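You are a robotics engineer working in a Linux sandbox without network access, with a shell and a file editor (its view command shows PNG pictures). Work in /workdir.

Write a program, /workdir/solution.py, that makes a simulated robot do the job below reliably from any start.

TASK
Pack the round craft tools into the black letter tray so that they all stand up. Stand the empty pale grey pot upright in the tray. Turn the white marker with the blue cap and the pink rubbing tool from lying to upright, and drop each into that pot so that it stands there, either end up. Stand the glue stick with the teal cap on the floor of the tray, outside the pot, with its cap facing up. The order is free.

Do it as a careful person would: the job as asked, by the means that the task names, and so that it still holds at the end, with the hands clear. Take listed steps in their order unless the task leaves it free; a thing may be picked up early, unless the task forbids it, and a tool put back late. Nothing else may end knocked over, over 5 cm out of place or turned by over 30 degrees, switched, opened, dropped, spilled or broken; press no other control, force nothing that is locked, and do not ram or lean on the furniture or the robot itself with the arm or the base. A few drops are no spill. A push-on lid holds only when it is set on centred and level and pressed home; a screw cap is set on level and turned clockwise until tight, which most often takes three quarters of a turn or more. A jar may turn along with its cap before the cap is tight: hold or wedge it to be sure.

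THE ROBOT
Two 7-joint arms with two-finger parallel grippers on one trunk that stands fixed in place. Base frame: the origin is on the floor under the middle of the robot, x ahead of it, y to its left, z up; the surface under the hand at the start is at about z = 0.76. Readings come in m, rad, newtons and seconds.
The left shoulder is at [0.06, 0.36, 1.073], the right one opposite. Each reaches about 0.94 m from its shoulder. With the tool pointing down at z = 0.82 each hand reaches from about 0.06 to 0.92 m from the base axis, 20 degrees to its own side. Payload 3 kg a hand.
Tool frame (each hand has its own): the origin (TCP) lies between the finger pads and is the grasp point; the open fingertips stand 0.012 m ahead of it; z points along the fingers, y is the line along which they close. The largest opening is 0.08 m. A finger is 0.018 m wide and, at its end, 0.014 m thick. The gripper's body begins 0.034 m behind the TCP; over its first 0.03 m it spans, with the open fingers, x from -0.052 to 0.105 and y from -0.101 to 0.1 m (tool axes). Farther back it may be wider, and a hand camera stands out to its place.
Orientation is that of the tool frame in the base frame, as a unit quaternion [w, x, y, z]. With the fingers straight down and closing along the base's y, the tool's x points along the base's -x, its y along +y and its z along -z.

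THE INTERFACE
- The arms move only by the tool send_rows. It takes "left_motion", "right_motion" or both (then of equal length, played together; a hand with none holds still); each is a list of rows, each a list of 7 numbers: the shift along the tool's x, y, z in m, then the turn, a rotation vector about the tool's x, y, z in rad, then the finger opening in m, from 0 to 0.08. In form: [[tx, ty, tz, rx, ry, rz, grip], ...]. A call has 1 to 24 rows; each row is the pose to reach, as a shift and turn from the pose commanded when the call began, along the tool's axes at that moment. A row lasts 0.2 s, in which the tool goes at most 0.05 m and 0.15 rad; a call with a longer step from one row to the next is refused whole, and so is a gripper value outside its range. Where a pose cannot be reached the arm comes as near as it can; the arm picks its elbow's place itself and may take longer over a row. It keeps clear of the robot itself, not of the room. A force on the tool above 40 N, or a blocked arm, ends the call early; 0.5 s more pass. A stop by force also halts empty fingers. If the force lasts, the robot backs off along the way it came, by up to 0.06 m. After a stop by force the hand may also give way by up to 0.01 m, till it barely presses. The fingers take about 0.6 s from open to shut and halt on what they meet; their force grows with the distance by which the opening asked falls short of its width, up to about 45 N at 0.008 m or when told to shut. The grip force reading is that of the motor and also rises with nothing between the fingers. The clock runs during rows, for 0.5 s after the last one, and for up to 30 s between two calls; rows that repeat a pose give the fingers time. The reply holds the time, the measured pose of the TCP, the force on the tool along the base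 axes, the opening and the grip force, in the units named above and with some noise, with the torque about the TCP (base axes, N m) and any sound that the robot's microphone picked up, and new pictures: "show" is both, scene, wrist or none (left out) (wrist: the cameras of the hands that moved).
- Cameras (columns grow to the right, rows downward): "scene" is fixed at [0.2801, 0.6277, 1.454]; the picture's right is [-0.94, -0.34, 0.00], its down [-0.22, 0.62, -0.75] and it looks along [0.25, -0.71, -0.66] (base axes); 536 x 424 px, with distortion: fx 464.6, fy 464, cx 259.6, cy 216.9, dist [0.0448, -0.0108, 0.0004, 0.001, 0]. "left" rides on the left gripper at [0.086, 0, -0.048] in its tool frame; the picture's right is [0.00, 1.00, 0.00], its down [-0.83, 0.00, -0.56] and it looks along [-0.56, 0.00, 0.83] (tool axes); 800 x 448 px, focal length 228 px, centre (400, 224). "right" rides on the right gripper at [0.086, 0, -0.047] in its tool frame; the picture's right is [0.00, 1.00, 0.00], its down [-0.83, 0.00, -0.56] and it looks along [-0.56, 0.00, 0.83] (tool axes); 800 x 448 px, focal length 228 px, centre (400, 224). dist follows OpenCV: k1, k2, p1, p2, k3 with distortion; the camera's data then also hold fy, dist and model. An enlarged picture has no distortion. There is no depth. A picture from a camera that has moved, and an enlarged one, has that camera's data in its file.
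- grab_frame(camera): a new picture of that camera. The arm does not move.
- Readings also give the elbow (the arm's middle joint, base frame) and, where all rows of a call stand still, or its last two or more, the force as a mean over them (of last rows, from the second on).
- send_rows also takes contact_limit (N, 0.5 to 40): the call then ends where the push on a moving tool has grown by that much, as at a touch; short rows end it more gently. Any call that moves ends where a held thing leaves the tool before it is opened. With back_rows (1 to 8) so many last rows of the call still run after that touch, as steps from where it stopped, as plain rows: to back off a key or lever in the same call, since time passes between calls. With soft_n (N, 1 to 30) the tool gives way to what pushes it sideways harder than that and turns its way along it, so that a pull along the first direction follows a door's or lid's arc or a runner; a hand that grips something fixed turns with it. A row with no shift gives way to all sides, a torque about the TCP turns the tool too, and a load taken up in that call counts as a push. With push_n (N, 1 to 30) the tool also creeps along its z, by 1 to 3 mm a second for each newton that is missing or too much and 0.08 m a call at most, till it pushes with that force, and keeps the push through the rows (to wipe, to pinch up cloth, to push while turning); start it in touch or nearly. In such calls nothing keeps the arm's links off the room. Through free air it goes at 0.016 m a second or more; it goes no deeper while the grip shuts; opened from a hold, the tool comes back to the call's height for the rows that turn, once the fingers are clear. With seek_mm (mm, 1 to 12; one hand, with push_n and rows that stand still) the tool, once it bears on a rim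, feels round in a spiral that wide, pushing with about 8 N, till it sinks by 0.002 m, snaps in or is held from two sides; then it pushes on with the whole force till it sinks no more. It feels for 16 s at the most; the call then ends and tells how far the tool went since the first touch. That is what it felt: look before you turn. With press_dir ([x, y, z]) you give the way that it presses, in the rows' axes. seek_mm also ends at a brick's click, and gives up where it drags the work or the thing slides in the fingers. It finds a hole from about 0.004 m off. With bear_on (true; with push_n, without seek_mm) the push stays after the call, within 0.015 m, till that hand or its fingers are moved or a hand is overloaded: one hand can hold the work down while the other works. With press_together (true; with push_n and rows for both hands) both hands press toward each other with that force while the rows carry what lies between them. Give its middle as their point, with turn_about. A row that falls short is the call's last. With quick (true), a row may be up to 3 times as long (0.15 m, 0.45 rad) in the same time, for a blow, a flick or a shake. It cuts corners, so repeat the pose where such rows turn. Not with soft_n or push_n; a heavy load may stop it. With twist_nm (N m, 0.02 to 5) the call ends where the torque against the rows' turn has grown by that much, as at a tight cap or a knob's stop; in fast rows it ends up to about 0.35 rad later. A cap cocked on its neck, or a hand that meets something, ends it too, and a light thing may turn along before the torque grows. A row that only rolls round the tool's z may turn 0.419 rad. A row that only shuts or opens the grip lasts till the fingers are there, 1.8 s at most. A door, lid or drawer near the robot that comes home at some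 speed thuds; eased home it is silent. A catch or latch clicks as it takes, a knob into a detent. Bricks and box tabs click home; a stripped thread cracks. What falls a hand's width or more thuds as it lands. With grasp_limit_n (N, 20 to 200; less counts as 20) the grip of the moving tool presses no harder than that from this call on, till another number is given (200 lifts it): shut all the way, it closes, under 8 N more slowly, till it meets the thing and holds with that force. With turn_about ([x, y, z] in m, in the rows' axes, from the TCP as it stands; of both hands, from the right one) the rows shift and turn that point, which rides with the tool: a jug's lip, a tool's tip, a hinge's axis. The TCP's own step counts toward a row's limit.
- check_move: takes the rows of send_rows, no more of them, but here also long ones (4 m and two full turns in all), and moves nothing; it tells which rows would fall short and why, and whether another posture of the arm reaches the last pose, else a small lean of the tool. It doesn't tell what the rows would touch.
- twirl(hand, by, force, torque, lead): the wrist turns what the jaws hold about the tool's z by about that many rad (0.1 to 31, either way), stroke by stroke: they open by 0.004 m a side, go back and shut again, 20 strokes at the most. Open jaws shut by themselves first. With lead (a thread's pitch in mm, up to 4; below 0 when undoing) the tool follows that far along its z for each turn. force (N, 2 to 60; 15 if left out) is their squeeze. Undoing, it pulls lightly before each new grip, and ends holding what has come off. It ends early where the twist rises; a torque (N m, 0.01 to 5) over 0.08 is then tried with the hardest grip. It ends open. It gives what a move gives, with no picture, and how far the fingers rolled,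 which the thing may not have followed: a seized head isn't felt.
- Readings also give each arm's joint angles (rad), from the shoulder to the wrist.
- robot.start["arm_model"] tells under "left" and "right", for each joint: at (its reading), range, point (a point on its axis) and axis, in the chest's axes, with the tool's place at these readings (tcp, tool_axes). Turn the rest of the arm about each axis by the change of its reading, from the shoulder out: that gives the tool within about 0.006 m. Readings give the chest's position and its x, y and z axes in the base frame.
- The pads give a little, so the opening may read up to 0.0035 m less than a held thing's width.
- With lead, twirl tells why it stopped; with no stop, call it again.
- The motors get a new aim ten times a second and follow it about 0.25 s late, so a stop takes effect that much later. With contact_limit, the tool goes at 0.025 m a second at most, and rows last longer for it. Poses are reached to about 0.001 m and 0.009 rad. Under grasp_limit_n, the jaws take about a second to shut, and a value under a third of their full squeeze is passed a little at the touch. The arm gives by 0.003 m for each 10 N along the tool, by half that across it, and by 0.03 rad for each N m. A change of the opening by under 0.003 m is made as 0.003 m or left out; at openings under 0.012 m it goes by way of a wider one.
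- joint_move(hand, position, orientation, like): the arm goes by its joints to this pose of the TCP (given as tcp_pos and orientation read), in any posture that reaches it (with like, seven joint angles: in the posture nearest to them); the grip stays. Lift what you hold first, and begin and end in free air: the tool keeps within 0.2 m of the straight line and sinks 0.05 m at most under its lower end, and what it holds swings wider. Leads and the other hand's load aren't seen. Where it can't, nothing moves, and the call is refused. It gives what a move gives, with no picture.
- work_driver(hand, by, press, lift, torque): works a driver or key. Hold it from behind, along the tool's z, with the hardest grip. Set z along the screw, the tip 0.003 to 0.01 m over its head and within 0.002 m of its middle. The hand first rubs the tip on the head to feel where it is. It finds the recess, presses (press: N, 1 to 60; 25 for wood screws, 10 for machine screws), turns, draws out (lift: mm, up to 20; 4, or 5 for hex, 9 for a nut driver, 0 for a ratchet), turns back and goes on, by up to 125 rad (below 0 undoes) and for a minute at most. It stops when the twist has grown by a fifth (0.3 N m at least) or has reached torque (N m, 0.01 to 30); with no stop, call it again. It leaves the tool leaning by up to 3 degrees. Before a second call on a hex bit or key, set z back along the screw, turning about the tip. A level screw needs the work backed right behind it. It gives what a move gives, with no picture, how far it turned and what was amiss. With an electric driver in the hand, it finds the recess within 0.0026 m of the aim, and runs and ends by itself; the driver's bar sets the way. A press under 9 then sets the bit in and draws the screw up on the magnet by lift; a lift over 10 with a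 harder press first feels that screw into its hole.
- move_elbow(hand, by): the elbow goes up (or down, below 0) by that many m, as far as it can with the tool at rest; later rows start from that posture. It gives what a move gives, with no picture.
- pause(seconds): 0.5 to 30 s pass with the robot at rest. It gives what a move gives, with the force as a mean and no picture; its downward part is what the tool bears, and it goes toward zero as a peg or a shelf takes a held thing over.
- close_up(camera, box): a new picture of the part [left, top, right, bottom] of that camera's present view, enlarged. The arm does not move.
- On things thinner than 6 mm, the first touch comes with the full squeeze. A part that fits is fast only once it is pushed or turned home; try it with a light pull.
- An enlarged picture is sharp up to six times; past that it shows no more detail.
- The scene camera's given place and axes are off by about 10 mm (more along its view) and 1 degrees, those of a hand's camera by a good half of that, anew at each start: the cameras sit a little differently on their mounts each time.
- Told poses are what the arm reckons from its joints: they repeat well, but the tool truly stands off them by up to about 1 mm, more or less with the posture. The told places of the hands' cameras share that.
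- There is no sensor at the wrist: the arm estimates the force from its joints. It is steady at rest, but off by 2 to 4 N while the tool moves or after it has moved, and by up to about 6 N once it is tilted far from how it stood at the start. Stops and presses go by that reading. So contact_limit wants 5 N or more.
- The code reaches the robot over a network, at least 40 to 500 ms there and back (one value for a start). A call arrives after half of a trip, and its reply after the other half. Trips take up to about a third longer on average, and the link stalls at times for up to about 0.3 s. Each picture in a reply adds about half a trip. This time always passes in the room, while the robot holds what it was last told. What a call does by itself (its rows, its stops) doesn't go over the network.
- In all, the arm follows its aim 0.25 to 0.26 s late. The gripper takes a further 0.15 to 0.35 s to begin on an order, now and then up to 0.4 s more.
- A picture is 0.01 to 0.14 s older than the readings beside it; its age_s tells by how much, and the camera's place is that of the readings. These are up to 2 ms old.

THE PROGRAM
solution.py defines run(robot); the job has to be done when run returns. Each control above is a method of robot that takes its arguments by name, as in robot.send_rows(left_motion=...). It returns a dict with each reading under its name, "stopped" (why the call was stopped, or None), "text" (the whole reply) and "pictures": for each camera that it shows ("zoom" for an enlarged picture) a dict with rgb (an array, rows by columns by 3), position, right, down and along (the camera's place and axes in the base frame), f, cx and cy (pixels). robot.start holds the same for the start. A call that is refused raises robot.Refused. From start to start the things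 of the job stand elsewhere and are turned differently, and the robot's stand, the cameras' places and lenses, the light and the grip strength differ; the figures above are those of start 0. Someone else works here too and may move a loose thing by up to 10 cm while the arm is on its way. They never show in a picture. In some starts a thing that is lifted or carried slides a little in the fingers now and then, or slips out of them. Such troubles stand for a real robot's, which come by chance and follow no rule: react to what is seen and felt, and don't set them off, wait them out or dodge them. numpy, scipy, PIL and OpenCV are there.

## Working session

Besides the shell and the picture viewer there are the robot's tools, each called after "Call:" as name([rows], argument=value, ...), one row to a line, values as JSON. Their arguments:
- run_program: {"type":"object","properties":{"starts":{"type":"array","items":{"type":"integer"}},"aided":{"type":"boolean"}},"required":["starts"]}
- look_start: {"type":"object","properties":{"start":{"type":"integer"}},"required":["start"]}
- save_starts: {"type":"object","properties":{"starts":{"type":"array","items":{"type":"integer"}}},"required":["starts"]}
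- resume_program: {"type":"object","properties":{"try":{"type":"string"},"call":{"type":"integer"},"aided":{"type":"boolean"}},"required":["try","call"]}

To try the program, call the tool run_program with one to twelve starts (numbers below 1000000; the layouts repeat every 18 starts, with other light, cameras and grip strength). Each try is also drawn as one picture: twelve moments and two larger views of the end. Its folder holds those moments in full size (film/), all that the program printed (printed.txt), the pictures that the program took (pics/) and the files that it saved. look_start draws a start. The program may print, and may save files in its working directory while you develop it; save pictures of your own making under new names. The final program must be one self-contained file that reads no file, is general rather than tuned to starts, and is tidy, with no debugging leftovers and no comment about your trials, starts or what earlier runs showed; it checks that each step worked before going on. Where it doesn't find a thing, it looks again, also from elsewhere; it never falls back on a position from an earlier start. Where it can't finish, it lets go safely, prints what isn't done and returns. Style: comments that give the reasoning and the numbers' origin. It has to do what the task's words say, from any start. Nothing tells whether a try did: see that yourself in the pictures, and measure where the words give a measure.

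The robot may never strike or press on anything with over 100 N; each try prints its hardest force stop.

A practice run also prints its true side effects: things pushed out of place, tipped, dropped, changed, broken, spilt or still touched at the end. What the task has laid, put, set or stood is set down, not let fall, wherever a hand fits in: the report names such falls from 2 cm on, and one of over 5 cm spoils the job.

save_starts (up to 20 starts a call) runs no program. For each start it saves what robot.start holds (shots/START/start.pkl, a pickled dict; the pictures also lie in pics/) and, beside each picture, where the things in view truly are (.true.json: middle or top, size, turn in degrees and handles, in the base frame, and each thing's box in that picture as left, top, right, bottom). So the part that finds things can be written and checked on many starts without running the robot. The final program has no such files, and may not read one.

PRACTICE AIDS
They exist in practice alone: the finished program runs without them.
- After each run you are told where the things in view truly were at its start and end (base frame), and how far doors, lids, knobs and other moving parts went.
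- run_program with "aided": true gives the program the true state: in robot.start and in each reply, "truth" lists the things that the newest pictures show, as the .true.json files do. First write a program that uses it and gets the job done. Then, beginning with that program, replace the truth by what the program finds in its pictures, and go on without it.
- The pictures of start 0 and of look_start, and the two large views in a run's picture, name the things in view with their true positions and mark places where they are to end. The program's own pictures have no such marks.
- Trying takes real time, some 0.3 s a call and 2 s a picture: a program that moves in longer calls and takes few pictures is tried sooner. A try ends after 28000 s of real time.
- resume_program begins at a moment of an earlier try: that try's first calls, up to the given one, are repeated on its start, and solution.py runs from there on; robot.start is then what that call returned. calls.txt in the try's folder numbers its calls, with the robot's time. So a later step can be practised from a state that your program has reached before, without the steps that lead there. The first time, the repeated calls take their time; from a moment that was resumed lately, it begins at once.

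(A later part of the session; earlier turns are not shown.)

```bash
cd /workdir && cat src/50_arm.py src/60_plan.py
```

```text
# ------------------------------------------------------------------------------------- an arm

FREE_HEIGHT = TABLE + 0.24  # joint moves may sag by 0.05 m and still clear the marker in the pot
BALL_RADII = np.array([0.06, 0.055, 0.055, 0.05, 0.05, 0.08, 0.08])  # wrist, flange and forearm


class Arm:
    """One arm: its latest readings, its kinematics and its moves."""

    def __init__(self, robot, name):
        self.robot, self.name, self.camera = robot, name, Camera()
        model = robot.start['arm_model'][name]
        chest, frame = np.array(robot.start['chest position']), np.array(robot.start['chest axes'])
        self.home_joints, self.limits = np.array(model['at']), np.array(model['range']).T
        self.pivots, self.spindles = chest + model['point'] @ frame, unit(model['axis'] @ frame)
        self.home_place, self.home_axes = chest + model['tcp'] @ frame, (model['tool_axes'] @ frame).T
        self.shoulder, self.side = self.pivots[0], np.sign(self.pivots[0, 1])
        self.pose, self.opening = np.zeros(6), 0.08
        self.read(robot.start)

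    def read(self, reply):
        """Take in a reply. The yaw is counted on past half a turn, as the wrist does."""
        angles = tool_angles(Rotation.from_quat(np.roll(reply[self.name + '_orientation'], -1)).as_matrix())
        angles[0] = self.pose[3] + wrap(angles[0] - self.pose[3])
        self.pose = np.r_[reply[self.name + '_tcp_pos'], angles]
        self.width = reply[self.name + '_width']
        return reply.get('stopped')

    def forward(self, joints):
        """The tool's place and axes, and each joint's pivot and spindle, for many postures."""
        turn, shift = np.tile(np.eye(3), (len(joints), 1, 1)), np.zeros((len(joints), 3))
        pivots, spindles = [], []
        for change, pivot, spindle in zip((joints - self.home_joints).T, self.pivots, self.spindles):
            pivots.append(turn @ pivot + shift)
            spindles.append(turn @ spindle)
            turn = turn @ Rotation.from_rotvec(np.outer(change, spindle)).as_matrix()
            shift = pivots[-1] - turn @ pivot
        return turn @ self.home_place + shift, turn @ self.home_axes, np.stack(pivots, 1), np.stack(spindles, 1)

    def solve(self, poses):
        """Elbow-up postures for many poses, by damped least squares from the posture at the start.
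        Gives the joints, the strain (0 with 0.5 rad to spare in every joint, 1 at a limit, 2 or more
        where the arm can't go) and the middles of balls that cover the wrist and forearm."""
        places, axes = poses[:, :3], tool_axes(poses)
        swing = bearing(places - self.shoulder) - bearing(self.home_place - self.shoulder)
        joints = np.tile(self.home_joints, (len(poses), 1))
        joints[:, 0] += swing * self.spindles[0, 2]
        joints[:, 6] += (poses[:, 3] - tool_angles(self.home_axes)[0] - swing) * self.spindles[6, 2]
        low, high = self.limits[0] + 0.05, self.limits[1] - 0.05
        low[3], low[5] = 0.5, 0.2  # elbow and wrist stay bent, away from their singularities
        for _ in range(40):
            joints = np.clip(joints, low, high)
            place, turn, pivots, spindles = self.forward(joints)
            # A lever of 0.3 m makes turns comparable with shifts.
            miss = np.c_[places - place, 0.3 * Rotation.from_matrix(axes @ turn.transpose(0, 2, 1)).as_rotvec()]
            rates = np.concatenate([np.cross(spindles, place[:, None] - pivots), 0.3 * spindles], 2)
            step = rates @ np.linalg.solve(rates.transpose(0, 2, 1) @ rates + 1e-3 * np.eye(6), miss[..., None])
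            joints = joints + step[..., 0] / np.maximum(1, np.abs(step).max(1) / 0.2)
        wrist, hinge, fingers = pivots[:, 5], spindles[:, 5], turn[:, :, 2]
        forearm = unit(pivots[:, 3] - wrist)
        balls = np.stack([wrist, wrist + 0.07 * hinge, wrist - 0.07 * hinge, place - 0.15 * fingers,
                          place - 0.22 * fingers, wrist + 0.1 * forearm, wrist + 0.2 * forearm], 1)
        spare = np.minimum(joints - low, high - joints).min(1)
        # The robot keeps these balls 0.13 m from the axis of its other arm's base.
        to_other = (norm((balls - self.shoulder * [1, -1, 1]) * LEVEL) - BALL_RADII).min(1)
        return joints, ramp(spare, 0.5, 0.0) ** 2 + norm(miss) / 0.001 + 4 * ramp(to_other, 0.2, 0.115) ** 2, balls

    def send(self, rows, **limits):
        return self.read(self.robot.send_rows(**{self.name + '_motion': rows}, **limits))

    def move(self, *way, step=0.04, **limits):
        """Go through poses, by `step` and 0.13 rad a row at most. Gives why it stopped, or None."""
        path = []
        for start, end in zip((self.pose,) + way, way):
            rows = max(norm((end - start)[:3]) / step, turn_between(start, end) / 0.13)
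            path += list(np.linspace(start, end, int(rows) + 2)[1:])
        for part in np.array_split(np.array(path), (len(path) + 23) // 24):
            axes = tool_axes(self.pose)
            turns = Rotation.from_matrix(axes.T @ tool_axes(part)).as_rotvec()
            rows = np.c_[(part[:, :3] - self.pose[:3]) @ axes, turns, np.full(len(part), self.opening)]
            stopped = self.send(rows.tolist(), **limits)
            if stopped:
                return stopped
            if norm((self.pose - part[-1])[:3]) > 0.008 or turn_between(self.pose, part[-1]) > 0.05:
                return 'fell short'
        return None

    def rise(self, by, step=0.02):
        return self.move(shifted(self.pose, by * UP), step=step)

    def stroke(self, shift, pressing):
        """Draw the fingertips slowly along the table. Pressing, they first get a second to bear down
        with 6 N, which is safely more than the force reading's error."""
        if not pressing:
            return self.move(shifted(self.pose, shift), step=0.004, contact_limit=8)
        shares = np.r_[np.zeros(6), np.linspace(0, 1, 12)]
        return self.send([[*share * shift @ tool_axes(self.pose), 0, 0, 0, self.opening] for share in shares],
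                         push_n=6, press_dir=(-UP @ tool_axes(self.pose)).tolist())

    def grip(self, opening):
        self.opening = float(opening)
        return self.send([[0, 0, 0, 0, 0, 0, self.opening]])

    def swing(self, goal):
        """Take the empty hand to a pose by way of free air. Going by the joints renews the planned
        posture, from which the elbow drifts over many rows."""
        if self.pose[2] < FREE_HEIGHT - 0.005:
            self.rise(FREE_HEIGHT - self.pose[2], step=0.04)
        high = shifted(goal, UP * max(0.0, FREE_HEIGHT - goal[2]))
        try:
            reply = self.robot.joint_move(
                hand=self.name, position=high[:3].tolist(), like=self.solve(high[None])[0][0].tolist(),
                orientation=np.roll(Rotation.from_matrix(tool_axes(high)).as_quat(), 1).tolist())
            self.pose = high
            stopped = self.read(reply)
        except self.robot.Refused:
            stopped = self.move(high)
        return stopped or (self.move(goal) if goal[2] < FREE_HEIGHT else None)

    def park(self):
        """Wait high up at the arm's own side, out of the other arm's way."""
        rest = np.array([0.42, 0.7 * self.side, 1.1, 0.0, 0.3, 0.0])
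        if norm((self.pose - rest)[:3]) > 0.02:
            self.swing(rest)

    def look(self):
        picture = self.robot.grab_frame(camera=self.name)['pictures'][self.name]
        return View(picture, self.camera, self.pose, self.width)


# ----------------------------------------------------------------------------------- planning
# Grips and places are chosen by cost. The weights only rank possible choices: a joint near its
# limit costs 1, and so does a hand that all but touches something.

PAD_REACH, PAD_HALF = 0.012, 0.009  # a pad's extent ahead of the TCP, and to either side
ROD_LEAN = np.radians(10)  # about how a rod comes to rest in the pot; it also spares the wrist

# How far from its foot a thing is best gripped. The marker and the rubbing tool then reach the
# pot's floor with the hand over the rim; the glue stick's cap stays clear of the palm.
GRIP_AT = {POT: 0.081, RUBBER: 0.082, MARKER: 0.113, GLUE: 0.082}


def grip_width(kind):
    """What the opening reads on a thing; flat pads on the pot's curved wall read 1.5 mm more."""
    return POT_WALL + 0.0015 if kind is POT else 2 * kind.radius


def release_opening(kind):
    """Wide enough to rise without brushing the thing; the glue stick topples at a mere touch."""
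    return grip_width(kind) + (0.013 if kind in RODS else 0.024)


def hand_room(poses, opening, points, boxes=slice(None)):
    """The distance from the hand to the nearest of the points, for many poses; 0.05 m at most."""
    boxes = hand_boxes(opening)[boxes].astype(np.float32)
    room = np.full(len(poses), 0.05)
    for i, (pose, axes) in enumerate(zip(poses, tool_axes(poses))):
        local = ((points - pose[:3]) @ axes).astype(np.float32)
        local = local[((local > boxes.min((0, 1)) - 0.03) & (local < boxes.max((0, 1)) + 0.03)).all(1), None]
        if len(local):
            room[i] = min(0.05, norm(np.maximum(np.maximum(boxes[:, 0] - local, local - boxes[:, 1]), 0)).min())
    return room


def tightness(room, least=0.002, ample=0.03):
    return np.where(room > least, ramp(room, ample, 0.0) ** 2, np.inf)


def with_undersides(points):
    """Obstacles for a hand that comes from above, which can't get below an overhang."""
    lower = np.vstack([points - UP * drop for drop in (0.0, 0.02, 0.04)])
    lower = lower[lower[:, 2] >= TABLE]
    return lower[np.unique(np.round(lower / [0.004, 0.004, 0.008]), axis=0, return_index=True)[1]]


@dataclass
class Hold:
    """A way to grip a thing, and how the thing then sits in the tool frame."""
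    pose: np.ndarray
    opening: float
    held: Thing
    cost: float


def holds(thing, awkward):
    """Ways to grip a thing. The fingers close across its axis and point toward its foot, at an
    angle `slope` to it. With 53 degrees a lying rod is picked at 37 degrees of pitch and stood up
    at -53, and the camera clears the table both times. The awkward ways are for a thing that fell
    into a tight place: anywhere along it, from either end, or with the hand rolled."""
    kind, length = thing.kind, thing.kind.length
    if kind is not POT:
        styles = [(slope, GRIP_AT[kind] - back, cost + 15 * back)
                  for slope, cost in [(0, 0.0), (53, 0.05), (45, 0.2)] + awkward * [(70, 0.3), (90, 0.3)]
                  for back in [0.0] + awkward * [0.012, 0.03, 0.05, 0.07] if slope or not back]
    elif thing.tilt < 0.4:  # too wide for the fingers, so its wall is pinched; higher up if it holds a rod
        styles = [(0, GRIP_AT[POT], 0.0), (0, length - 0.003, 0.5)]
    else:  # lying, only its very rim can be
        styles = [(slope, length - depth, 30 * (0.009 - depth))
                  for slope in (0, 40, 46, 53) for depth in (0.009, 0.006, 0.003)]
    side, up = across(thing.axis)
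    ends = [1, -1] if kind is MARKER or (awkward and kind is not POT) else [1]
    walls = np.array([1, -1]) * (POT.radius - POT_WALL / 2) if kind is POT else [0]
    found = []
    for (slope, reach, cost), spin, end in product(styles, full_turn(36), ends):
        slope, top, inward = np.radians(slope), end * thing.axis, np.sin(spin) * side - np.cos(spin) * up
        x, z = -np.sin(slope) * top - np.cos(slope) * inward, np.sin(slope) * inward - np.cos(slope) * top
        y = np.cross(z, x)
        yaw, pitch, roll = tool_angles(np.column_stack([x, y, z]))
        along = length / 2 + end * (reach - length / 2)
        if not -0.95 < pitch < 0.9 or abs(roll) > (0.55 if awkward else 0.15) or (kind is RUBBER and along < 0.045):
            continue
        for wall, spare in product(walls, [0.012] + awkward * [0.004]):
            opening = round(grip_width(kind) + 2 * spare, 3)
            # On a lying rod the fingertips go down to its underside and no farther.
            tips = PAD_REACH * abs(z[2]) + PAD_HALF * abs(x[2]) + (opening / 2 + 0.014) * abs(y[2])
            lift = max(0.0, tips - kind.radius - 0.001) if abs(top[2]) < 0.7 else 0.0
            bite = PAD_REACH * np.sin(slope) + PAD_HALF * np.cos(slope) - lift
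            if bite > (0.0015 if awkward else 0.004):
                pose = np.r_[thing.at(along) + wall * y + lift * UP, yaw, pitch, roll]
                held = thing.into(pose)
                held.middle[1] = -wall  # the closing fingers centre it
                own_cost = cost + abs(roll) + 40 * (0.012 - spare) + ramp(bite, 0.004, 0.0)
                found.append(Hold(pose, opening, held, own_cost))
    return found


def foot_first(held):
    """A held thing with the end that points away from the hand taken for its foot."""
    return Thing(held.kind, held.middle, -np.sign(held.axis[0] + held.axis[2]) * held.axis)


def poses_holding(held, along, places, lean):
    """Tool poses, at every yaw, that bring a point of a held thing's axis to each of the places,
    with the axis leaning from upright by `lean` toward the hand."""
    x, y, z = FINGERS_DOWN @ held.axis
    yaws = np.radians(np.arange(-240, 241, 15))
    poses = np.zeros((len(places), len(yaws), 6))
    poses[..., 3], poses[..., 4] = yaws, lean - np.arctan2(x, z)
    poses[..., 5] = np.arctan2(y, z) if z > 0.9 else 0.0
    poses = poses.reshape(-1, 6)
    poses[:, :3] = np.repeat(places, len(yaws), axis=0) - tool_axes(poses) @ held.at(along)
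    return poses, np.repeat(np.arange(len(places)), len(yaws))


def spread_out(points, costs, count, apart):
    """The indices of the cheapest points that lie some way apart."""
    chosen = []
    while len(chosen) < count and np.isfinite(costs).any():
        chosen.append(costs.argmin())
        costs = np.where(norm(points - points[chosen[-1]]) > apart, costs, np.inf)
    return np.array(chosen, int)


def is_in_pot(thing, pot):
    """Whether a thing stands down in the upright pot. Little of it shows there, hence the margins."""
    return (pot.tilt < 0.15 and norm((thing.middle - pot.middle) * LEVEL) < POT.radius
            and thing.ends[:, 2].min() < pot.at(0.04)[2] and abs(thing.axis[2]) > 0.7)


class Planner:
    """Plans the moving of one thing among the others as they now stand."""

    def __init__(self, kind, things, table, failed):
        self.kind, self.table, self.failed = kind, table, failed
        self.thing, self.tray, self.pot = things[kind], things[TRAY], things.get(POT)
        self.others = [thing for thing in things.values() if thing.kind is not kind]
        self.fixed = np.vstack([thing.surface() for thing in self.others])
        self.obstacles = with_undersides(self.fixed)
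        self.heights = table.heights(self.fixed)
        self.to_others = table.distance_to(self.heights > TABLE + 0.002)
        # How bad it would be to lose the thing over each cell, bare table being 1: beside something
        # tall it has to go high, in the tray it is hard to pick up, near the edge it may roll off.
< truncated 6 characters >  to_tall = table.distance_to(self.heights > TABLE + 0.03) - kind.radius
        outside = depth_in_tray(self.tray, table.GRID) < 0
        self.risk = (3 - 2 * outside + 5 * ramp(to_tall, 0.05, 0.015) + 1.5 * ramp(table.to_clutter, 0.03, 0.0)
                     + outside * (6 * ramp(table.to_edge, 0.1, 0.03) + 50 * (table.to_edge == 0)))

    def pose_costs(self, arms, poses, opening):
        """For each arm, what it costs to have the hand at each pose."""
        body = np.vstack([box_points(box, 0.03) for box in hand_boxes(0.0)[6:]])
        body = poses[:, None, :3] + body @ tool_axes(poses).transpose(0, 2, 1)
        height = body[..., 2] - TABLE
        over_clutter = (self.table.to_clutter[self.table.cells(body)] == 0) * ramp(height, 0.045, 0.02)
        cost = tightness(height.min(1) - TRAY_FLOOR, ample=0.015) + 0.5 * over_clutter.max(1)
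        cost += tightness(hand_room(poses, opening, self.obstacles))
        failures = sum(ramp(norm((poses - pose)[:, :3]) + 0.05 * turn_between(pose, poses), 0.03, 0.01)
                       for pose in self.failed)
        cost += np.where(failures < 2, failures, np.inf)
        costs, possible = np.full((len(arms), len(poses)), np.inf), np.isfinite(cost)
        for row, arm in zip(costs, arms if possible.any() else []):
            _, strain, balls = arm.solve(poses[possible])
            room = np.minimum(cKDTree(self.fixed).query(balls)[0], balls[..., 2] - TABLE) - BALL_RADII
            row[possible] = (cost[possible] + np.where(strain < 2, strain, np.inf) + tightness(room.min(1))
                             + 0.02 * np.abs(poses[possible, 3]) + 0.3 * norm((poses[possible, :3] - arm.shoulder) * LEVEL))
        return costs

    def routes(self, end):
        """The bends of two-legged ways to a place, and their risks."""
        start = self.thing.middle
        bends = (start + end) / 2 * LEVEL + table_grid((-0.24, 0.25), (-0.24, 0.25), 0.03, 0.0).reshape(-1, 3)
        share, risk = np.linspace(0, 1, 30)[:, None, None], 0
        for point in (start * LEVEL, end * LEVEL):
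            risk = risk + self.risk[self.table.cells(point + share * (bends - point))].mean(0) * norm(bends - point)
        return bends, risk

    def best_spots(self, spots, costs, count, apart):
        """A few of the cheapest spots, counting the risk of the way there."""
        few = spread_out(spots, costs, 60, 0.65 * apart)
        spots, costs = spots[few], costs[few] + [self.routes(spot)[1].min() for spot in spots[few]]
        few = spread_out(spots, costs, count, apart)
        return spots[few], costs[few]

    @cached_property
    def tray_spots(self):
        """Free places on the tray's floor. Not over the table's edge, where the tray might tip, and
        with room about them: 0.02 m for the pot, more for the hand beside the glue stick."""
        inside = depth_in_tray(self.tray, self.table.GRID) > 0
        ample = 0.03 if self.kind is POT else 0.08
        costs = 2 * tightness(self.to_others[inside] - self.kind.radius, 0.018, ample)
        costs += 2 * ramp(self.table.to_edge[inside], 0.07, 0.0)
        return self.best_spots(self.table.GRID[inside] + TRAY_FLOOR * UP, costs, 10, 0.028)

    @cached_property
    def table_spots(self):
        """Free places on the bare table; by choice in reach of both arms, with room all round."""
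        to_bounds = np.minimum(self.table.to_clutter, self.table.to_edge)
        free = (to_bounds > 0.04) & (self.to_others > 0.08) & (depth_in_tray(self.tray, self.table.GRID) < 0)
        room, spots = np.minimum(self.to_others - 0.09, to_bounds)[free], self.table.GRID[free]
        remote = ramp(np.abs(spots[:, 1]), 0.15, 0.45) + 6 * ramp(norm(spots * LEVEL), 0.65, 0.95)
        return self.best_spots(spots, 3 * ramp(room, 0.11, 0.0) + remote, 8, 0.06)

    def pot_poses(self, held):
        """Poses that hold a rod in the pot, and their costs. It is let go 8 mm over the floor, or as
        much higher as keeps the TCP over the rim. From the floor's middle it will lean the least; from
        behind the middle it would fall across the pot and skid down."""
        held, pot = foot_first(held), self.pot
        gripped_at = self.kind.length / 2 - held.middle @ held.axis
        height = max(POT_WALL + 0.008, POT.length + 0.003 - gripped_at)
        feet = np.vstack([np.zeros(3), 0.008 * heading(full_turn(6)), 0.016 * heading(full_turn(8))])
        poses, foot = poses_holding(held, 0.0, pot.at(height) + feet, ROD_LEAN)
        spine = poses[:, None, :3] + held.at(np.linspace(0, POT.length - height, 9)) @ tool_axes(poses).transpose(0, 2, 1)
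        to_wall = POT.radius - POT_WALL - self.kind.radius - norm((spine - pot.middle) * LEVEL).max(1)
        costs = 0.5 * tightness(to_wall, 0.002, 0.012) + 20 * norm(feet)[foot] + (np.inf if height > 0.035 else 0)
        costs += 3 * ramp(dot(feet[foot], heading(poses[:, 3])), 0.0, -0.016) ** 2
        for other in self.others:  # the foot should get down past the other rod
            if other.kind is not POT and is_in_pot(other, pot):
                way_down = spine[:, :1] + np.linspace(0, 0.12, 9)[:, None] * UP
                gap = cKDTree(other.surface()).query(np.hstack([spine, way_down]))[0].min(1) - self.kind.radius
                costs += ramp(gap, 0.012, -0.005)
        return poses, costs

    def tray_poses(self, held):
        """Poses that stand a held thing in the tray, and their costs."""
        spots, costs = self.tray_spots
        poses, spot = poses_holding(held, 0.0, spots, 0.0)
        return poses, costs[spot]

    def aside_poses(self, held):
        """Poses that put a held thing on the table, to be gripped anew, and their costs. If it can't
        be stood, it lies pointing ahead: handy for either arm, and it won't roll toward the edge."""
        spots, costs = self.table_spots
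        lying, spot = poses_holding(foot_first(held), held.kind.length / 2, spots + held.kind.radius * UP, np.pi / 2)
        lying_costs = costs[spot] + 0.4 * (1 - (tool_axes(lying) @ held.axis)[:, 0])
        if self.kind in RODS:
            return lying, lying_costs
        return np.vstack([poses_holding(held, 0.0, spots, 0.0)[0], lying]), np.r_[costs[spot], lying_costs + 1]

    def places(self, arms, held, final):
        """Poses at which to let a held thing go, and what each costs each arm."""
        if not final:
            poses, costs = self.aside_poses(held)
        else:
            poses, costs = self.pot_poses(held) if self.kind in RODS else self.tray_poses(held)
        fit = np.isfinite(costs) & (np.abs(poses[:, 4]) < 1.05)  # steeper, the wrist would come down to the table
        if not fit.any():
            return np.zeros((1, 6)), np.full((len(arms), 1), np.inf)
        return poses[fit], costs[fit] + self.pose_costs(arms, poses[fit], release_opening(self.kind))

    def grips(self, arms, thing, awkward):
        """The possible grips as (cost, arm, hold), the cheapest first."""
        ways = [Hold(hold.pose + turn * np.eye(6)[3], hold.opening, hold.held, hold.cost)
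                for hold in holds(thing, awkward) for turn in (-2 * np.pi, 0, 2 * np.pi)
                if abs(hold.pose[3] + turn) < 4.6]  # about as far as the wrist turns
        found = []
        for opening in {hold.opening for hold in ways}:
            alike = [hold for hold in ways if hold.opening == opening]
            poses = np.array([hold.pose for hold in alike])
            costs = self.pose_costs(arms, poses, opening) + [hold.cost for hold in alike]
            costs += tightness(hand_room(poses, opening, thing.surface(), slice(6, None)), ample=0.008)
            found += [(costs[a, h], arms[a], alike[h]) for a, h in np.argwhere(np.isfinite(costs))]
        return sorted(found, key=lambda grip: grip[0])

    def choose(self, arms, final):
        """The best (arm, hold, final) for taking the thing to its final place, or aside; or None."""
        lowest, best, known = np.inf, None, {}
        for cost, arm, hold in self.grips(arms, self.thing, awkward=not final):
            if cost >= lowest:
                break
            seat = (*np.round(hold.held.middle / 0.008), *np.round(hold.held.axis / 0.05))
            if seat not in known:  # grips that hold the thing alike share their places
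                known[seat] = self.places(arms, hold.held, final)
            poses, costs = known[seat]
            cost += (costs[arms.index(arm)] + 0.05 * np.abs(poses[:, 3] - hold.pose[3])).min()
            if cost < lowest:
                lowest, best = cost, (arm, hold, final)
        return best

    def nudge_worth(self, arms, shift):
        """What it is worth to move the lying thing: the room it gains, and more if a grip then fits."""
        thing, kind = self.thing, self.kind
        to_drop = np.where(depth_in_tray(self.tray, self.table.GRID) < 0, self.table.to_edge, np.inf)
        free = np.minimum(self.to_others, to_drop).clip(max=0.11)  # half the hand's length is all it takes
        spine, probe = thing.at(np.linspace(0, kind.length, 7)), max(norm(shift), 0.02)  # spans several cells
        before, after = (free[self.table.cells(spine + step * unit(shift))] for step in (0, probe))
        if abs(thing.axis[2]) > 0.7 or after.min() < min(kind.radius, before.min()) - 0.006:
            return 0.0
        slope = (after - before).mean() / probe
        freed = all(self.grips(arms, Thing(kind, thing.middle + shift + error * unit(shift), thing.axis), awkward=True)
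                    for error in (-0.003, 0.003))
        return norm(shift) * slope * (slope > 0.25) + 0.05 * freed

    def nudge(self, arms):
        """For a lying thing that no grip gets at: (arm, pose, stroke, on top) with which the shut
        fingertips move it toward free space; or None. They push it from behind or, with no room for
        that, roll it from on top. It then goes half as far as they do, back along their ends, so
        that stroke is short; only the rubbing tool, which can't roll, is dragged all the way."""
        thing, kind = self.thing, self.kind
        # Each style: how far behind the axis and how high over it the tips start, the gain, the stroke.
        styles = [(kind.radius + PAD_HALF + 0.004, 0.005 - min(kind.radius, 0.012), gain, gain + 0.004)
                  for gain in (0.02, 0.04, 0.06)]
        if kind is RUBBER:
            styles += [(behind, kind.radius + 0.002, 0.03 + behind, 0.035) for behind in (-0.006, -0.002, 0.002)]
        else:
            styles += [(gain - PAD_HALF + 0.001, kind.radius + 0.002, gain, 2 * gain)
                       for gain in (0.002, 0.005, 0.008, 0.011, 0.014)]
        ways = []
        for (behind, height, gain, stroke), way in product(styles, across(thing.axis)[0] * [[1], [-1]]):
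            worth, on_top = self.nudge_worth(arms, gain * way), height > kind.radius
            dragging = on_top and kind is RUBBER
            pitches = 0.3 * (np.arange(-1, 2) if on_top and not dragging else np.arange(-3, 4))
            for share, turn, pitch in product((0.4, 0.55, 0.7, 0.85) if worth else (), np.pi * np.arange(-2, 3), pitches):
                pose = np.r_[thing.at(share * kind.length) - behind * way + height * UP, bearing(way) + turn, pitch, 0]
                axes = tool_axes(pose)
                edge = -np.sign(axes[2, 0].round(6)) * PAD_HALF * axes[:, 0]  # of pitched tips, the lower one
                pose[:3] -= PAD_REACH * axes[:, 2] + edge * (1 if dragging else UP)
                cost = abs(pitch) + abs(share - 0.55) + 2 * dragging - 2 * np.log(worth)  # a drag often slips off
                ways.append((cost, pose, stroke * way, on_top))
        if not ways:
            return None
        own_costs, poses, strokes, on_top = (np.array(column) for column in zip(*ways))
        costs = own_costs + np.mean([self.pose_costs(arms, shifted(poses, share * strokes), 0.0)
                                     for share in (0.0, 0.5, 1.0)], axis=0)
        arm, best = np.unravel_index(costs.argmin(), costs.shape)
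        return (arms[arm], poses[best], strokes[best], on_top[best]) if np.isfinite(costs.min()) else None

    def low_path(self, first, last, held, bend, timing):
        """Poses that take a held thing from one pose by a bend to over another, as low as what lies
        below allows, so that a slip does little harm: 0.03 m over the table, 0.025 m over anything else.
        `timing` tells when the yaw changes, and when the pitch; both are done 0.08 m before the end."""
        hand = np.vstack([box_points(box, 0.02) for box in hand_boxes(grip_width(self.kind))])
        load = np.vstack([hand, held.surface(0.012)])
        heights = cv2.dilate(self.heights, cv2.getStructuringElement(cv2.MORPH_ELLIPSE, (7, 7)))
        heights = np.maximum(heights, TABLE + 0.005 + 0.01 * (self.table.to_clutter < 0.015))
        corners = np.array([held.out_of(first).middle, bend, held.out_of(last).middle]) * LEVEL
        marks = np.r_[0, np.cumsum(norm(np.diff(corners, axis=0)) + 1e-6)]
        gone, turned = np.linspace(0, marks[-1], 120), max(marks[-1] - 0.08, marks[-1] / 2)
        spans = {'early': (0, min(0.1, turned)), 'evenly': (0, turned), 'late': (max(0, turned - 0.1), turned)}
        yawed, pitched = (ramp(gone, *spans[when]) for when in timing)
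        path = np.c_[np.zeros((len(gone), 3)), first[3:] + np.c_[yawed, pitched, pitched] * (last - first)[3:]]
        path[:, :3] = interpolate(gone, marks, corners) - tool_axes(path) @ held.middle * LEVEL
        points = path[:, None, :3] + load @ tool_axes(path).transpose(0, 2, 1)
        needed = (heights[self.table.cells(points)] + 0.025 - points[..., 2]).max(1)
        # Rows of 0.02 m are slow enough that a dropped thing doesn't roll far.
        rows = np.r_[0, np.cumsum(np.maximum(norm(np.diff(path[:, :3], axis=0)) / 0.02,
                                             turn_between(path[:-1], path[1:]) / 0.11) + 1e-6)]
        path[:, 2] = (needed - 0.025 * np.maximum(np.abs(rows - rows[:, None]) - 0.5, 0)).max(1)
        return interpolate(np.linspace(0, rows[-1], int(rows[-1]) + 2), rows, path)

    def carry_path(self, arm, held, goal):
        """The way to over `goal` with the least risk and strain. By choice, what lies stays lying until near."""
        bends, risks = self.routes(held.out_of(goal).middle)
        yawing, pitching = {'evenly': 0, 'late': 0.02, 'early': 0.02}, {'late': 0, 'evenly': 0.1, 'early': 0.12}
        options = [(risks[i] + yawing[timing[0]] + pitching[timing[1]], i, timing)
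                   for i in spread_out(bends, risks, 8, 0.07) for timing in product(yawing, pitching)]
        lowest, best = np.inf, None
        for cost, i, timing in sorted(options):
            if cost < lowest - 0.05:
                path = self.low_path(arm.pose, goal, held, bends[i], timing)
                cost += 0.5 * arm.solve(path[::2])[1].mean()
                if cost < lowest:
                    lowest, best = cost, path
        return best
```

```bash
cd /workdir && cat src/70_job.py
```

```text
# ------------------------------------------------------------------------------------ the job

# The pot comes first; the short rod before the long one, which would be in the hand's way; the
# glue stick last, so that nothing is carried past it once it stands.
ORDER = (POT, RUBBER, MARKER, GLUE)
MOST_TRIES = 20  # for each thing: enough for many slips, with a nudge or a fresh grip after each

# Where the right hand's camera looks from (x, y, z, yaw, pitch); the left one's are mirrored.
# They cover the work area, and their wide range of yaw separates the mount's six errors.
SURVEY = np.array([(0.42, -0.25, 1.16, 0.0, 0.3), (0.68, 0.05, 1.07, -1.1, 0.2), (0.55, -0.15, 1.06, 0.2, -0.2),
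                   (0.74, -0.33, 1.07, 1.6, 0.2), (0.82, -0.12, 1.09, 3.1, 0.55)])

# Things in plain sight score 0.5 to 0.8, half hidden ones 0.4; the best decoys, the teal glue gun
# and the blue tape, reach 0.33. One picture alone gives two thirds as much. A place from which the
# thing is gone scores under 0.1.
FOUND, FOUND_IN_ONE, GLIMPSED = 0.37, 0.27, 0.17


class Job:
    """What is known of the table, and the steps that change it."""

    def __init__(self, robot):
        self.robot = robot
        self.arms = [Arm(robot, 'right'), Arm(robot, 'left')]
        self.things, self.table = {}, None
        self.last_seen = {}  # where things were before they went missing
        self.held = None     # the thing in a hand, in that hand's frame
        self.failed = []     # poses at which a hand had no success, such as by an unseen obstacle
        self.urgent = None   # a thing for whose sake others have been cleared away
        self.fallen = set()  # things that slipped, and have not been set down by hand since
        self.doubted = set()  # things that were put aside because the tray seemed gone
        self.tries = dict.fromkeys(ORDER, 0)
        self.stuck = dict.fromkeys(ORDER, 0)  # how often there was no grip for each thing

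    def take(self, arm):
        """Make way for one arm."""
        for other in self.arms:
            if other is not arm:
                other.park()
        return arm

    # ------------------------------------------------------------------------------- looking

    def blockers(self, kind):
        return [self.things[k] for k in (TRAY, POT) if k in self.things and kind not in (k, TRAY)]

    def identify(self, kind, views):
        """Find a thing in the views, or else forget where it was."""
        expected = self.things.pop(kind, None)
        if expected:
            self.last_seen[kind] = expected.middle
        found = search(kind, views, self.blockers(kind), expected)
        if found and found.score > FOUND and (kind is TRAY or sightings(found, views) >= 2):
            self.things[kind] = found
        # Of a rod in the pot little but the top end shows, so a free fit may well pierce the pot's wall.
        pot = self.things.get(POT)
        if kind in RODS and pot and (kind not in self.things or pierces(found, pot)):
            inside = search_pot(kind, views, pot)
            if inside.score > (0.7 * found.score if kind in self.things else GLIMPSED) and sightings(inside, views):
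                self.things[kind] = inside

    def sweep(self, arm, scatter):
        """Pictures of the whole work area, from places scattered about the usual ones."""
        self.take(arm).grip(0.08)
        views = []
        for x, y, z, yaw, pitch in SURVEY + scatter * RANDOM.uniform(-1, 1, SURVEY.shape) * [1, 1, 0, 3, 0]:
            arm.swing(camera_pose((x, -arm.side * y, z), -arm.side * yaw, pitch))
            views.append(arm.look())
        return views

    def survey(self):
        """Calibrate both cameras, find everything and map the table."""
        for scatter in (0.0, 0.05, 0.08):
            sweeps = [(arm, self.sweep(arm, scatter)) for arm in self.arms[::-1]]
            if not all([calibrate(arm.camera, views) for arm, views in sweeps]):
                continue
            views = [view for _, views in sweeps for view in views]
            for kind in (TRAY,) + ORDER:
                self.identify(kind, views)
            if TRAY in self.things:
                self.table = TableMap(views, list(self.things.values()))
                return True
        return False

    def viewpoints(self, place):
        """An arm, and four poses within its reach from which it sees a place: well apart, as nearly
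        above it as that allows, and never quite the same ones. The middle of the picture's free part
        lies 0.35 rad ahead of the fingers' direction."""
        ring = heading(RANDOM.uniform(0, np.pi) + full_turn(7))
        offsets = np.vstack([np.zeros(3), 0.12 * ring, 0.21 * ring, 0.3 * ring]).repeat(3, axis=0)
        turns = np.resize([0.0, 1.2, -1.2], len(offsets))
        options = []
        for arm in self.arms:
            poses = np.array([camera_pose(place * LEVEL + offset + (TABLE + 0.3) * UP, yaw,
                                          0.35 + np.arctan(offset @ heading(yaw) / 0.3))
                              for offset, yaw in zip(offsets, bearing(place - arm.shoulder) + turns)])
            costs = 0.5 * arm.solve(poses)[1] + 5 * norm(offsets) + 0.15 * np.abs(turns) + (poses[:, 4] > 0.8)
            four = spread_out(offsets, costs, 4, 0.11)
            options.append((costs[four].sum() + norm(place - arm.pose[:3]), arm, poses[four]))
        return min(options, key=lambda option: option[0])[1:]

    def inspect(self, place, kind=None):
        """Look at a place, and bring up to date all that is missing or should be in sight there, and
        in any case the thing `kind`. What stands in the pot shows only from nearly above."""
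        arm, poses = self.viewpoints(place)
        views = []
        for pose in poses:
            if not views or arm.move(pose):
                self.take(arm).swing(pose)
            views.append(arm.look())
            arm.opening = 0.08
        self.follow_tray(views)
        for other in ORDER:
            known, sight = self.things.get(other), 0.08 if other in RODS and self.is_done(other) else 0.2
            if other is kind or not known or norm((known.middle - place) * LEVEL) < sight:
                self.identify(other, views)

    def follow_tray(self, views):
        """Notice if the tray was moved. A slightly better fit is only glare or a cut-off view."""
        tray = self.things[TRAY]
        agreement, weight = evidence(TRAY, tray.middle, tray.axis, views, ())
        if weight[0] < 1 or agreement[0] > 0.5 * weight[0]:  # in its true place it agrees by 0.6 to 0.7
            return
        middles = tray.middle + RANDOM.uniform(-0.12, 0.12, (3000, 3)) * LEVEL
        axes = heading(bearing(tray.axis) + RANDOM.normal(0, 0.3, 3000))
        now = refine(TRAY, middles, axes, lambda m, a: score(TRAY, m, a, views, ()), ON_A_LEVEL, 0.02, rounds=12)
        if now.score > max(FOUND, agreement[0] / (weight[0] + 0.5) + 0.1) and now.distance_to(tray) > 0.008:
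            self.things[TRAY] = now
            self.doubted.clear()

    @staticmethod
    def recheck(thing, view, blockers, spread):
        """Where a thing is by one more picture: as it was if that shows little of it, None if it is gone."""
        agreement, weight = evidence(thing.kind, thing.middle, thing.axis, [view], blockers)
        now = track(thing, [view], blockers, spread)
        if now.score > max(FOUND_IN_ONE, agreement[0] / (weight[0] + 0.5) + min(0.1, 5 * now.distance_to(thing))):
            return now
        return thing if agreement[0] > GLIMPSED * weight[0] or weight[0] < 0.3 else None

    def misses_tray(self, view, kind):
        """Whether the tray seems gone from under a held thing. Half hidden by that, it still scores 0.1
        to 0.4, and a place beside it about 0. Such a picture can mislead, so it is heeded only once."""
        tray = self.things[TRAY]
        if kind in self.doubted or score(TRAY, tray.middle, tray.axis, [view], ())[0] > 0.08:
            return False
        self.doubted.add(kind)
        return True

    def find(self, kind):
        """Look for a missing thing: in the pot and tray if it was near them, then all over the table."""
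        last_seen = self.last_seen.get(kind, np.inf)
        places = [self.things[k].middle for k in (POT, TRAY) if k in self.things]
        for place in sorted(places, key=lambda place: norm(place - last_seen)):
            if kind not in self.things and norm(place - last_seen) < 0.3:
                self.inspect(place)
        for arm in self.arms:
            if kind not in self.things:
                guess = search(kind, self.sweep(arm, 0.06), self.blockers(kind))
                if guess:
                    self.inspect(guess.middle)

    def is_done(self, kind):
        thing, pot = self.things.get(kind), self.things.get(POT)
        if not thing or TRAY not in self.things:
            return False
        if kind in RODS:
            return bool(pot) and is_in_pot(thing, pot)
        foot = thing.at(0.0)
        return (thing.tilt < 0.1 and depth_in_tray(self.things[TRAY], foot) > kind.radius and foot[2] < TABLE + 0.012
                and kind not in self.fallen and not (kind is GLUE and pot and is_in_pot(thing, pot)))

    # ------------------------------------------------------------------------------ handling

    def approach(self, arm, kind, pose, opening):
        """Close in on a thing from above, looking at it on the way. Gives the pose as corrected by the
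        looks, or None if the thing isn't where it was or something is in the way."""
        if abs(self.take(arm).width - opening) > 0.003:
            arm.grip(opening)
        arm.opening = float(opening)
        if arm.swing(shifted(pose, 0.11 * UP)):
            self.failed.append(pose)
            return None
        # Each look is followed by a step down: to where the tips are still over a standing thing,
        # then nearly all the way. The last look comes just before the fingers get there.
        for height, step, limit in [(0.04, 0.02, 10), (0.006, 0.005, 8), (0.0, 0.0015, 6)]:
            was = self.things[kind]
            now = self.recheck(was, arm.look(), self.blockers(kind), 0.006)
            if not now or norm(now.middle - was.middle) > 0.012:
                return None
            turn = wrap(bearing(now.axis) - bearing(was.axis)) * (abs(was.axis[2]) < 0.7)
            lever = Rotation.from_rotvec(turn * UP).apply(pose[:3] - was.middle)
            pose, self.things[kind] = np.r_[now.middle + lever, pose[3] + turn, pose[4:]], now
            over = shifted(pose, UP * (arm.pose[2] - pose[2]))
            if arm.move(over, shifted(pose, height * UP), step=step, contact_limit=limit):
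                if arm.pose[2] > pose[2] + 0.005:
                    self.failed.append(pose)
                    return None
                arm.rise(0.0015)  # the tips touch the table: they must be free to move
                break
        return pose

    def pick(self, arm, hold):
        """Grip a thing. Gives how it sits in the hand, or None if the fingers didn't get it."""
        kind = hold.held.kind
        pose = self.approach(arm, kind, hold.pose, hold.opening)
        if pose is None:
            return None
        if arm.grip(0.0) or arm.width < 0.0025 or abs(arm.width - grip_width(kind)) > 0.005:
            self.failed.append(pose)
            arm.grip(hold.opening)
            return None
        missed_by = (pose - arm.pose)[:3] @ tool_axes(pose) * [1, 0, 1]
        return Thing(kind, hold.held.middle + missed_by, hold.held.axis)

    def holding(self, arm):
        """Fingers that have lost their thing close all the way."""
        return self.held is not None and bool(arm.width > 0.0025)

    def lower(self, arm, goal, hanging=False):
        """Lower the held thing until it rests or, if it is to be let go hanging, to the goal; tells
        whether it got there. The force reading wanders by some newtons, so a touch well above the
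        goal has to come twice to count."""
        arm.move(shifted(goal, UP * (arm.pose[2] - goal[2])), step=0.02)
        for limit, near_enough in [(5, 0.02 if hanging else 0.004), (8, 0.04 if hanging else 0.012)]:
            stopped = (arm.move(shifted(goal, 0.012 * UP), step=0.005, contact_limit=limit + 1)
                       or arm.move(shifted(goal, UP * (0.0 if hanging else -0.01)), step=0.0015, contact_limit=limit))
            if not self.holding(arm):
                return False
            if not stopped or arm.pose[2] < goal[2] + near_enough:
                return True
            arm.rise(0.005)
        self.failed.append(goal)
        return False

    def deliver(self, arm, final):
        """Carry the held thing to its place, or aside, and lower it there; tells whether that
        worked. If it has slid on the way, or the pot under it was moved, the rest is planned anew."""
        kind = self.held.kind
        into_pot = final and kind in RODS
        for _ in range(4):
            if not self.holding(arm):
                break
            planner, held = self.carrier(arm), self.held
            poses, costs = planner.places([arm], held, final)
            costs = costs[0] + 0.05 * np.abs(poses[:, 3] - arm.pose[3])
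            if np.isinf(costs.min()):
                break
            goal = poses[costs.argmin()]
            if arm.move(*planner.carry_path(arm, held, goal), step=0.035):
                if self.holding(arm) and norm((goal - arm.pose)[:2]) < 0.06:  # the goal is at fault, not the way
                    self.failed.append(goal)
                continue
            view = arm.look()
            self.held = measure_in_hand(held, view, self.blockers(kind))
            change = self.held.distance_to(held)
            if into_pot:
                pot = self.recheck(self.things[POT], view, [self.held.out_of(arm.pose)], 0.05)
                if not pot:
                    break
                if pot.distance_to(self.things[POT]) > 0.008:
                    self.things[POT], change = pot, np.inf
            elif final and self.misses_tray(view, kind):
                break
            slide = tool_axes(goal) @ (self.held.middle - held.middle)
            if change < 0.008 and self.lower(arm, shifted(goal, -slide), hanging=into_pot):
                return True
        return False

    def transfer(self, arm, hold, final):
        """Pick a thing up, set it down in its place or aside, and see how things stand then."""
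        kind, balked = hold.held.kind, False
        self.held = self.pick(arm, hold)
        if self.held:
            source = arm.pose
            for rod in RODS:  # what stands in the pot goes along with it, and is found again afterwards
                if kind is POT and self.is_done(rod):
                    self.last_seen[rod] = self.things.pop(rod).middle
            arm.rise(0.03, step=0.01)
            if self.holding(arm):
                self.held = measure_in_hand(self.held, arm.look(), self.blockers(kind))
            placed = final and self.deliver(arm, True)
            balked = final and not placed and self.holding(arm)
            placed = placed or self.deliver(arm, False)
            if not placed and self.holding(arm):  # nowhere else will do: back where it came from
                arm.move(*self.carrier(arm).carry_path(arm, self.held, source), step=0.035)
                self.lower(arm, source)
            if placed and kind is self.urgent:
                self.urgent = None
            self.fallen = self.fallen - {kind} if self.holding(arm) else self.fallen | {kind}
            self.things[kind], self.held = self.held.out_of(arm.pose), None
            arm.grip(release_opening(kind))
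        arm.rise(0.05, step=0.012)
        self.inspect(self.things[kind].middle, kind)
        if balked:  # the tray or the pot may not be where it was
            self.inspect(self.things[TRAY].middle)

    def planner(self, kind):
        return Planner(kind, self.things, self.table, self.failed)

    def carrier(self, arm):
        """A planner for the held thing, from where the hand now has it."""
        self.things[self.held.kind] = self.held.out_of(arm.pose)
        return self.planner(self.held.kind)

    def nudge(self, kind):
        """Push or roll a thing toward the open; tells whether there was a way to try that."""
        thing, plan = self.things[kind], self.planner(kind).nudge(self.arms)
        if not plan:
            return False
        arm, pose, stroke, on_top = plan
        if self.approach(arm, kind, pose, 0.0) is not None:
            arm.stroke(stroke, pressing=on_top)
        arm.rise(0.05, step=0.012)
        self.inspect(thing.middle + stroke / 2, kind)
        if kind in self.things and (self.things[kind].middle - thing.middle) @ unit(stroke) < 0.003:
            self.failed += [pose, pose]
        return True

    def clear_beside(self, kind):
        """Put a thing's nearest neighbour aside; tells whether there was one that could be."""
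        thing = self.things[kind]
        neighbours = [other for other in self.things.values() if other.kind not in (kind, TRAY)
                      and not (other.kind in RODS and self.is_done(other.kind))]
        for other in sorted(neighbours, key=lambda other: norm(other.middle - thing.middle)):
            choice = norm(other.middle - thing.middle) < 0.2 and self.planner(other.kind).choose(self.arms, False)
            if choice:
                self.urgent = kind
                self.transfer(*choice)
                return True
        return False

    def make_room(self, kind):
        """Free a thing that no grip gets at. Nudges disturb the least, so a few of them come first."""
        self.stuck[kind] += 1
        remedies = [self.nudge, self.clear_beside][::1 if self.stuck[kind] % 4 else -1]
        if not any(remedy(kind) for remedy in remedies):
            self.tries[kind] += 5
            self.inspect(self.things[kind].middle, kind)

    def advance(self, todo):
        """Do one step: pack the first thing that can go straight to its place. If none can, look
        for the first one, or get it out to where it can be gripped properly."""
        for kind in todo:
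            ready = kind in self.things and not (kind in RODS and not self.is_done(POT) and self.tries[POT] < MOST_TRIES)
            choice = ready and self.planner(kind).choose(self.arms, final=True)
            if choice:
                self.tries[kind] += 1
                return self.transfer(*choice)
            if kind not in self.things or depth_in_tray(self.things[TRAY], self.things[kind].middle) > 0:
                break  # packing others first would only crowd the tray
        else:
            kind = todo[0]
        self.tries[kind] += 1
        if kind not in self.things:
            self.find(kind)
            self.tries[kind] += 0 if kind in self.things else 6
            return None
        choice = self.planner(kind).choose(self.arms, final=False)
        return self.transfer(*choice) if choice else self.make_room(kind)

    def todo(self):
        pot_stands = POT in self.things and self.things[POT].tilt < 0.1
        todo = [kind for kind in ORDER if not self.is_done(kind) and self.tries[kind] < MOST_TRIES
                and (pot_stands or kind not in RODS)]
        return [self.urgent] if self.urgent in todo else todo

    def pack(self):
        if not self.survey():
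            return
        while self.todo():
            self.advance(self.todo())
            if not self.todo() and POT in self.things:  # a last look, into the pot
                self.inspect(self.things[POT].middle)

    def finish(self):
        """Set down whatever is still held, take the hands away and tell what is left undone."""
        for arm in self.arms:
            if arm.opening == 0 and self.holding(arm):
                arm.move(shifted(arm.pose, UP * (TABLE - arm.pose[2])), step=0.003, contact_limit=6)
                arm.grip(release_opening(self.held.kind))
            arm.park()
        undone = [kind.name for kind in ORDER if not self.is_done(kind)]
        print('Not standing in place: ' + ', '.join(undone) + '.' if undone else 'All four things stand in the tray.')


def run(robot):
    job = Job(robot)
    try:
        job.pack()
    except robot.Refused as refusal:
        print('The robot refused a move:', refusal)
    job.finish()
```

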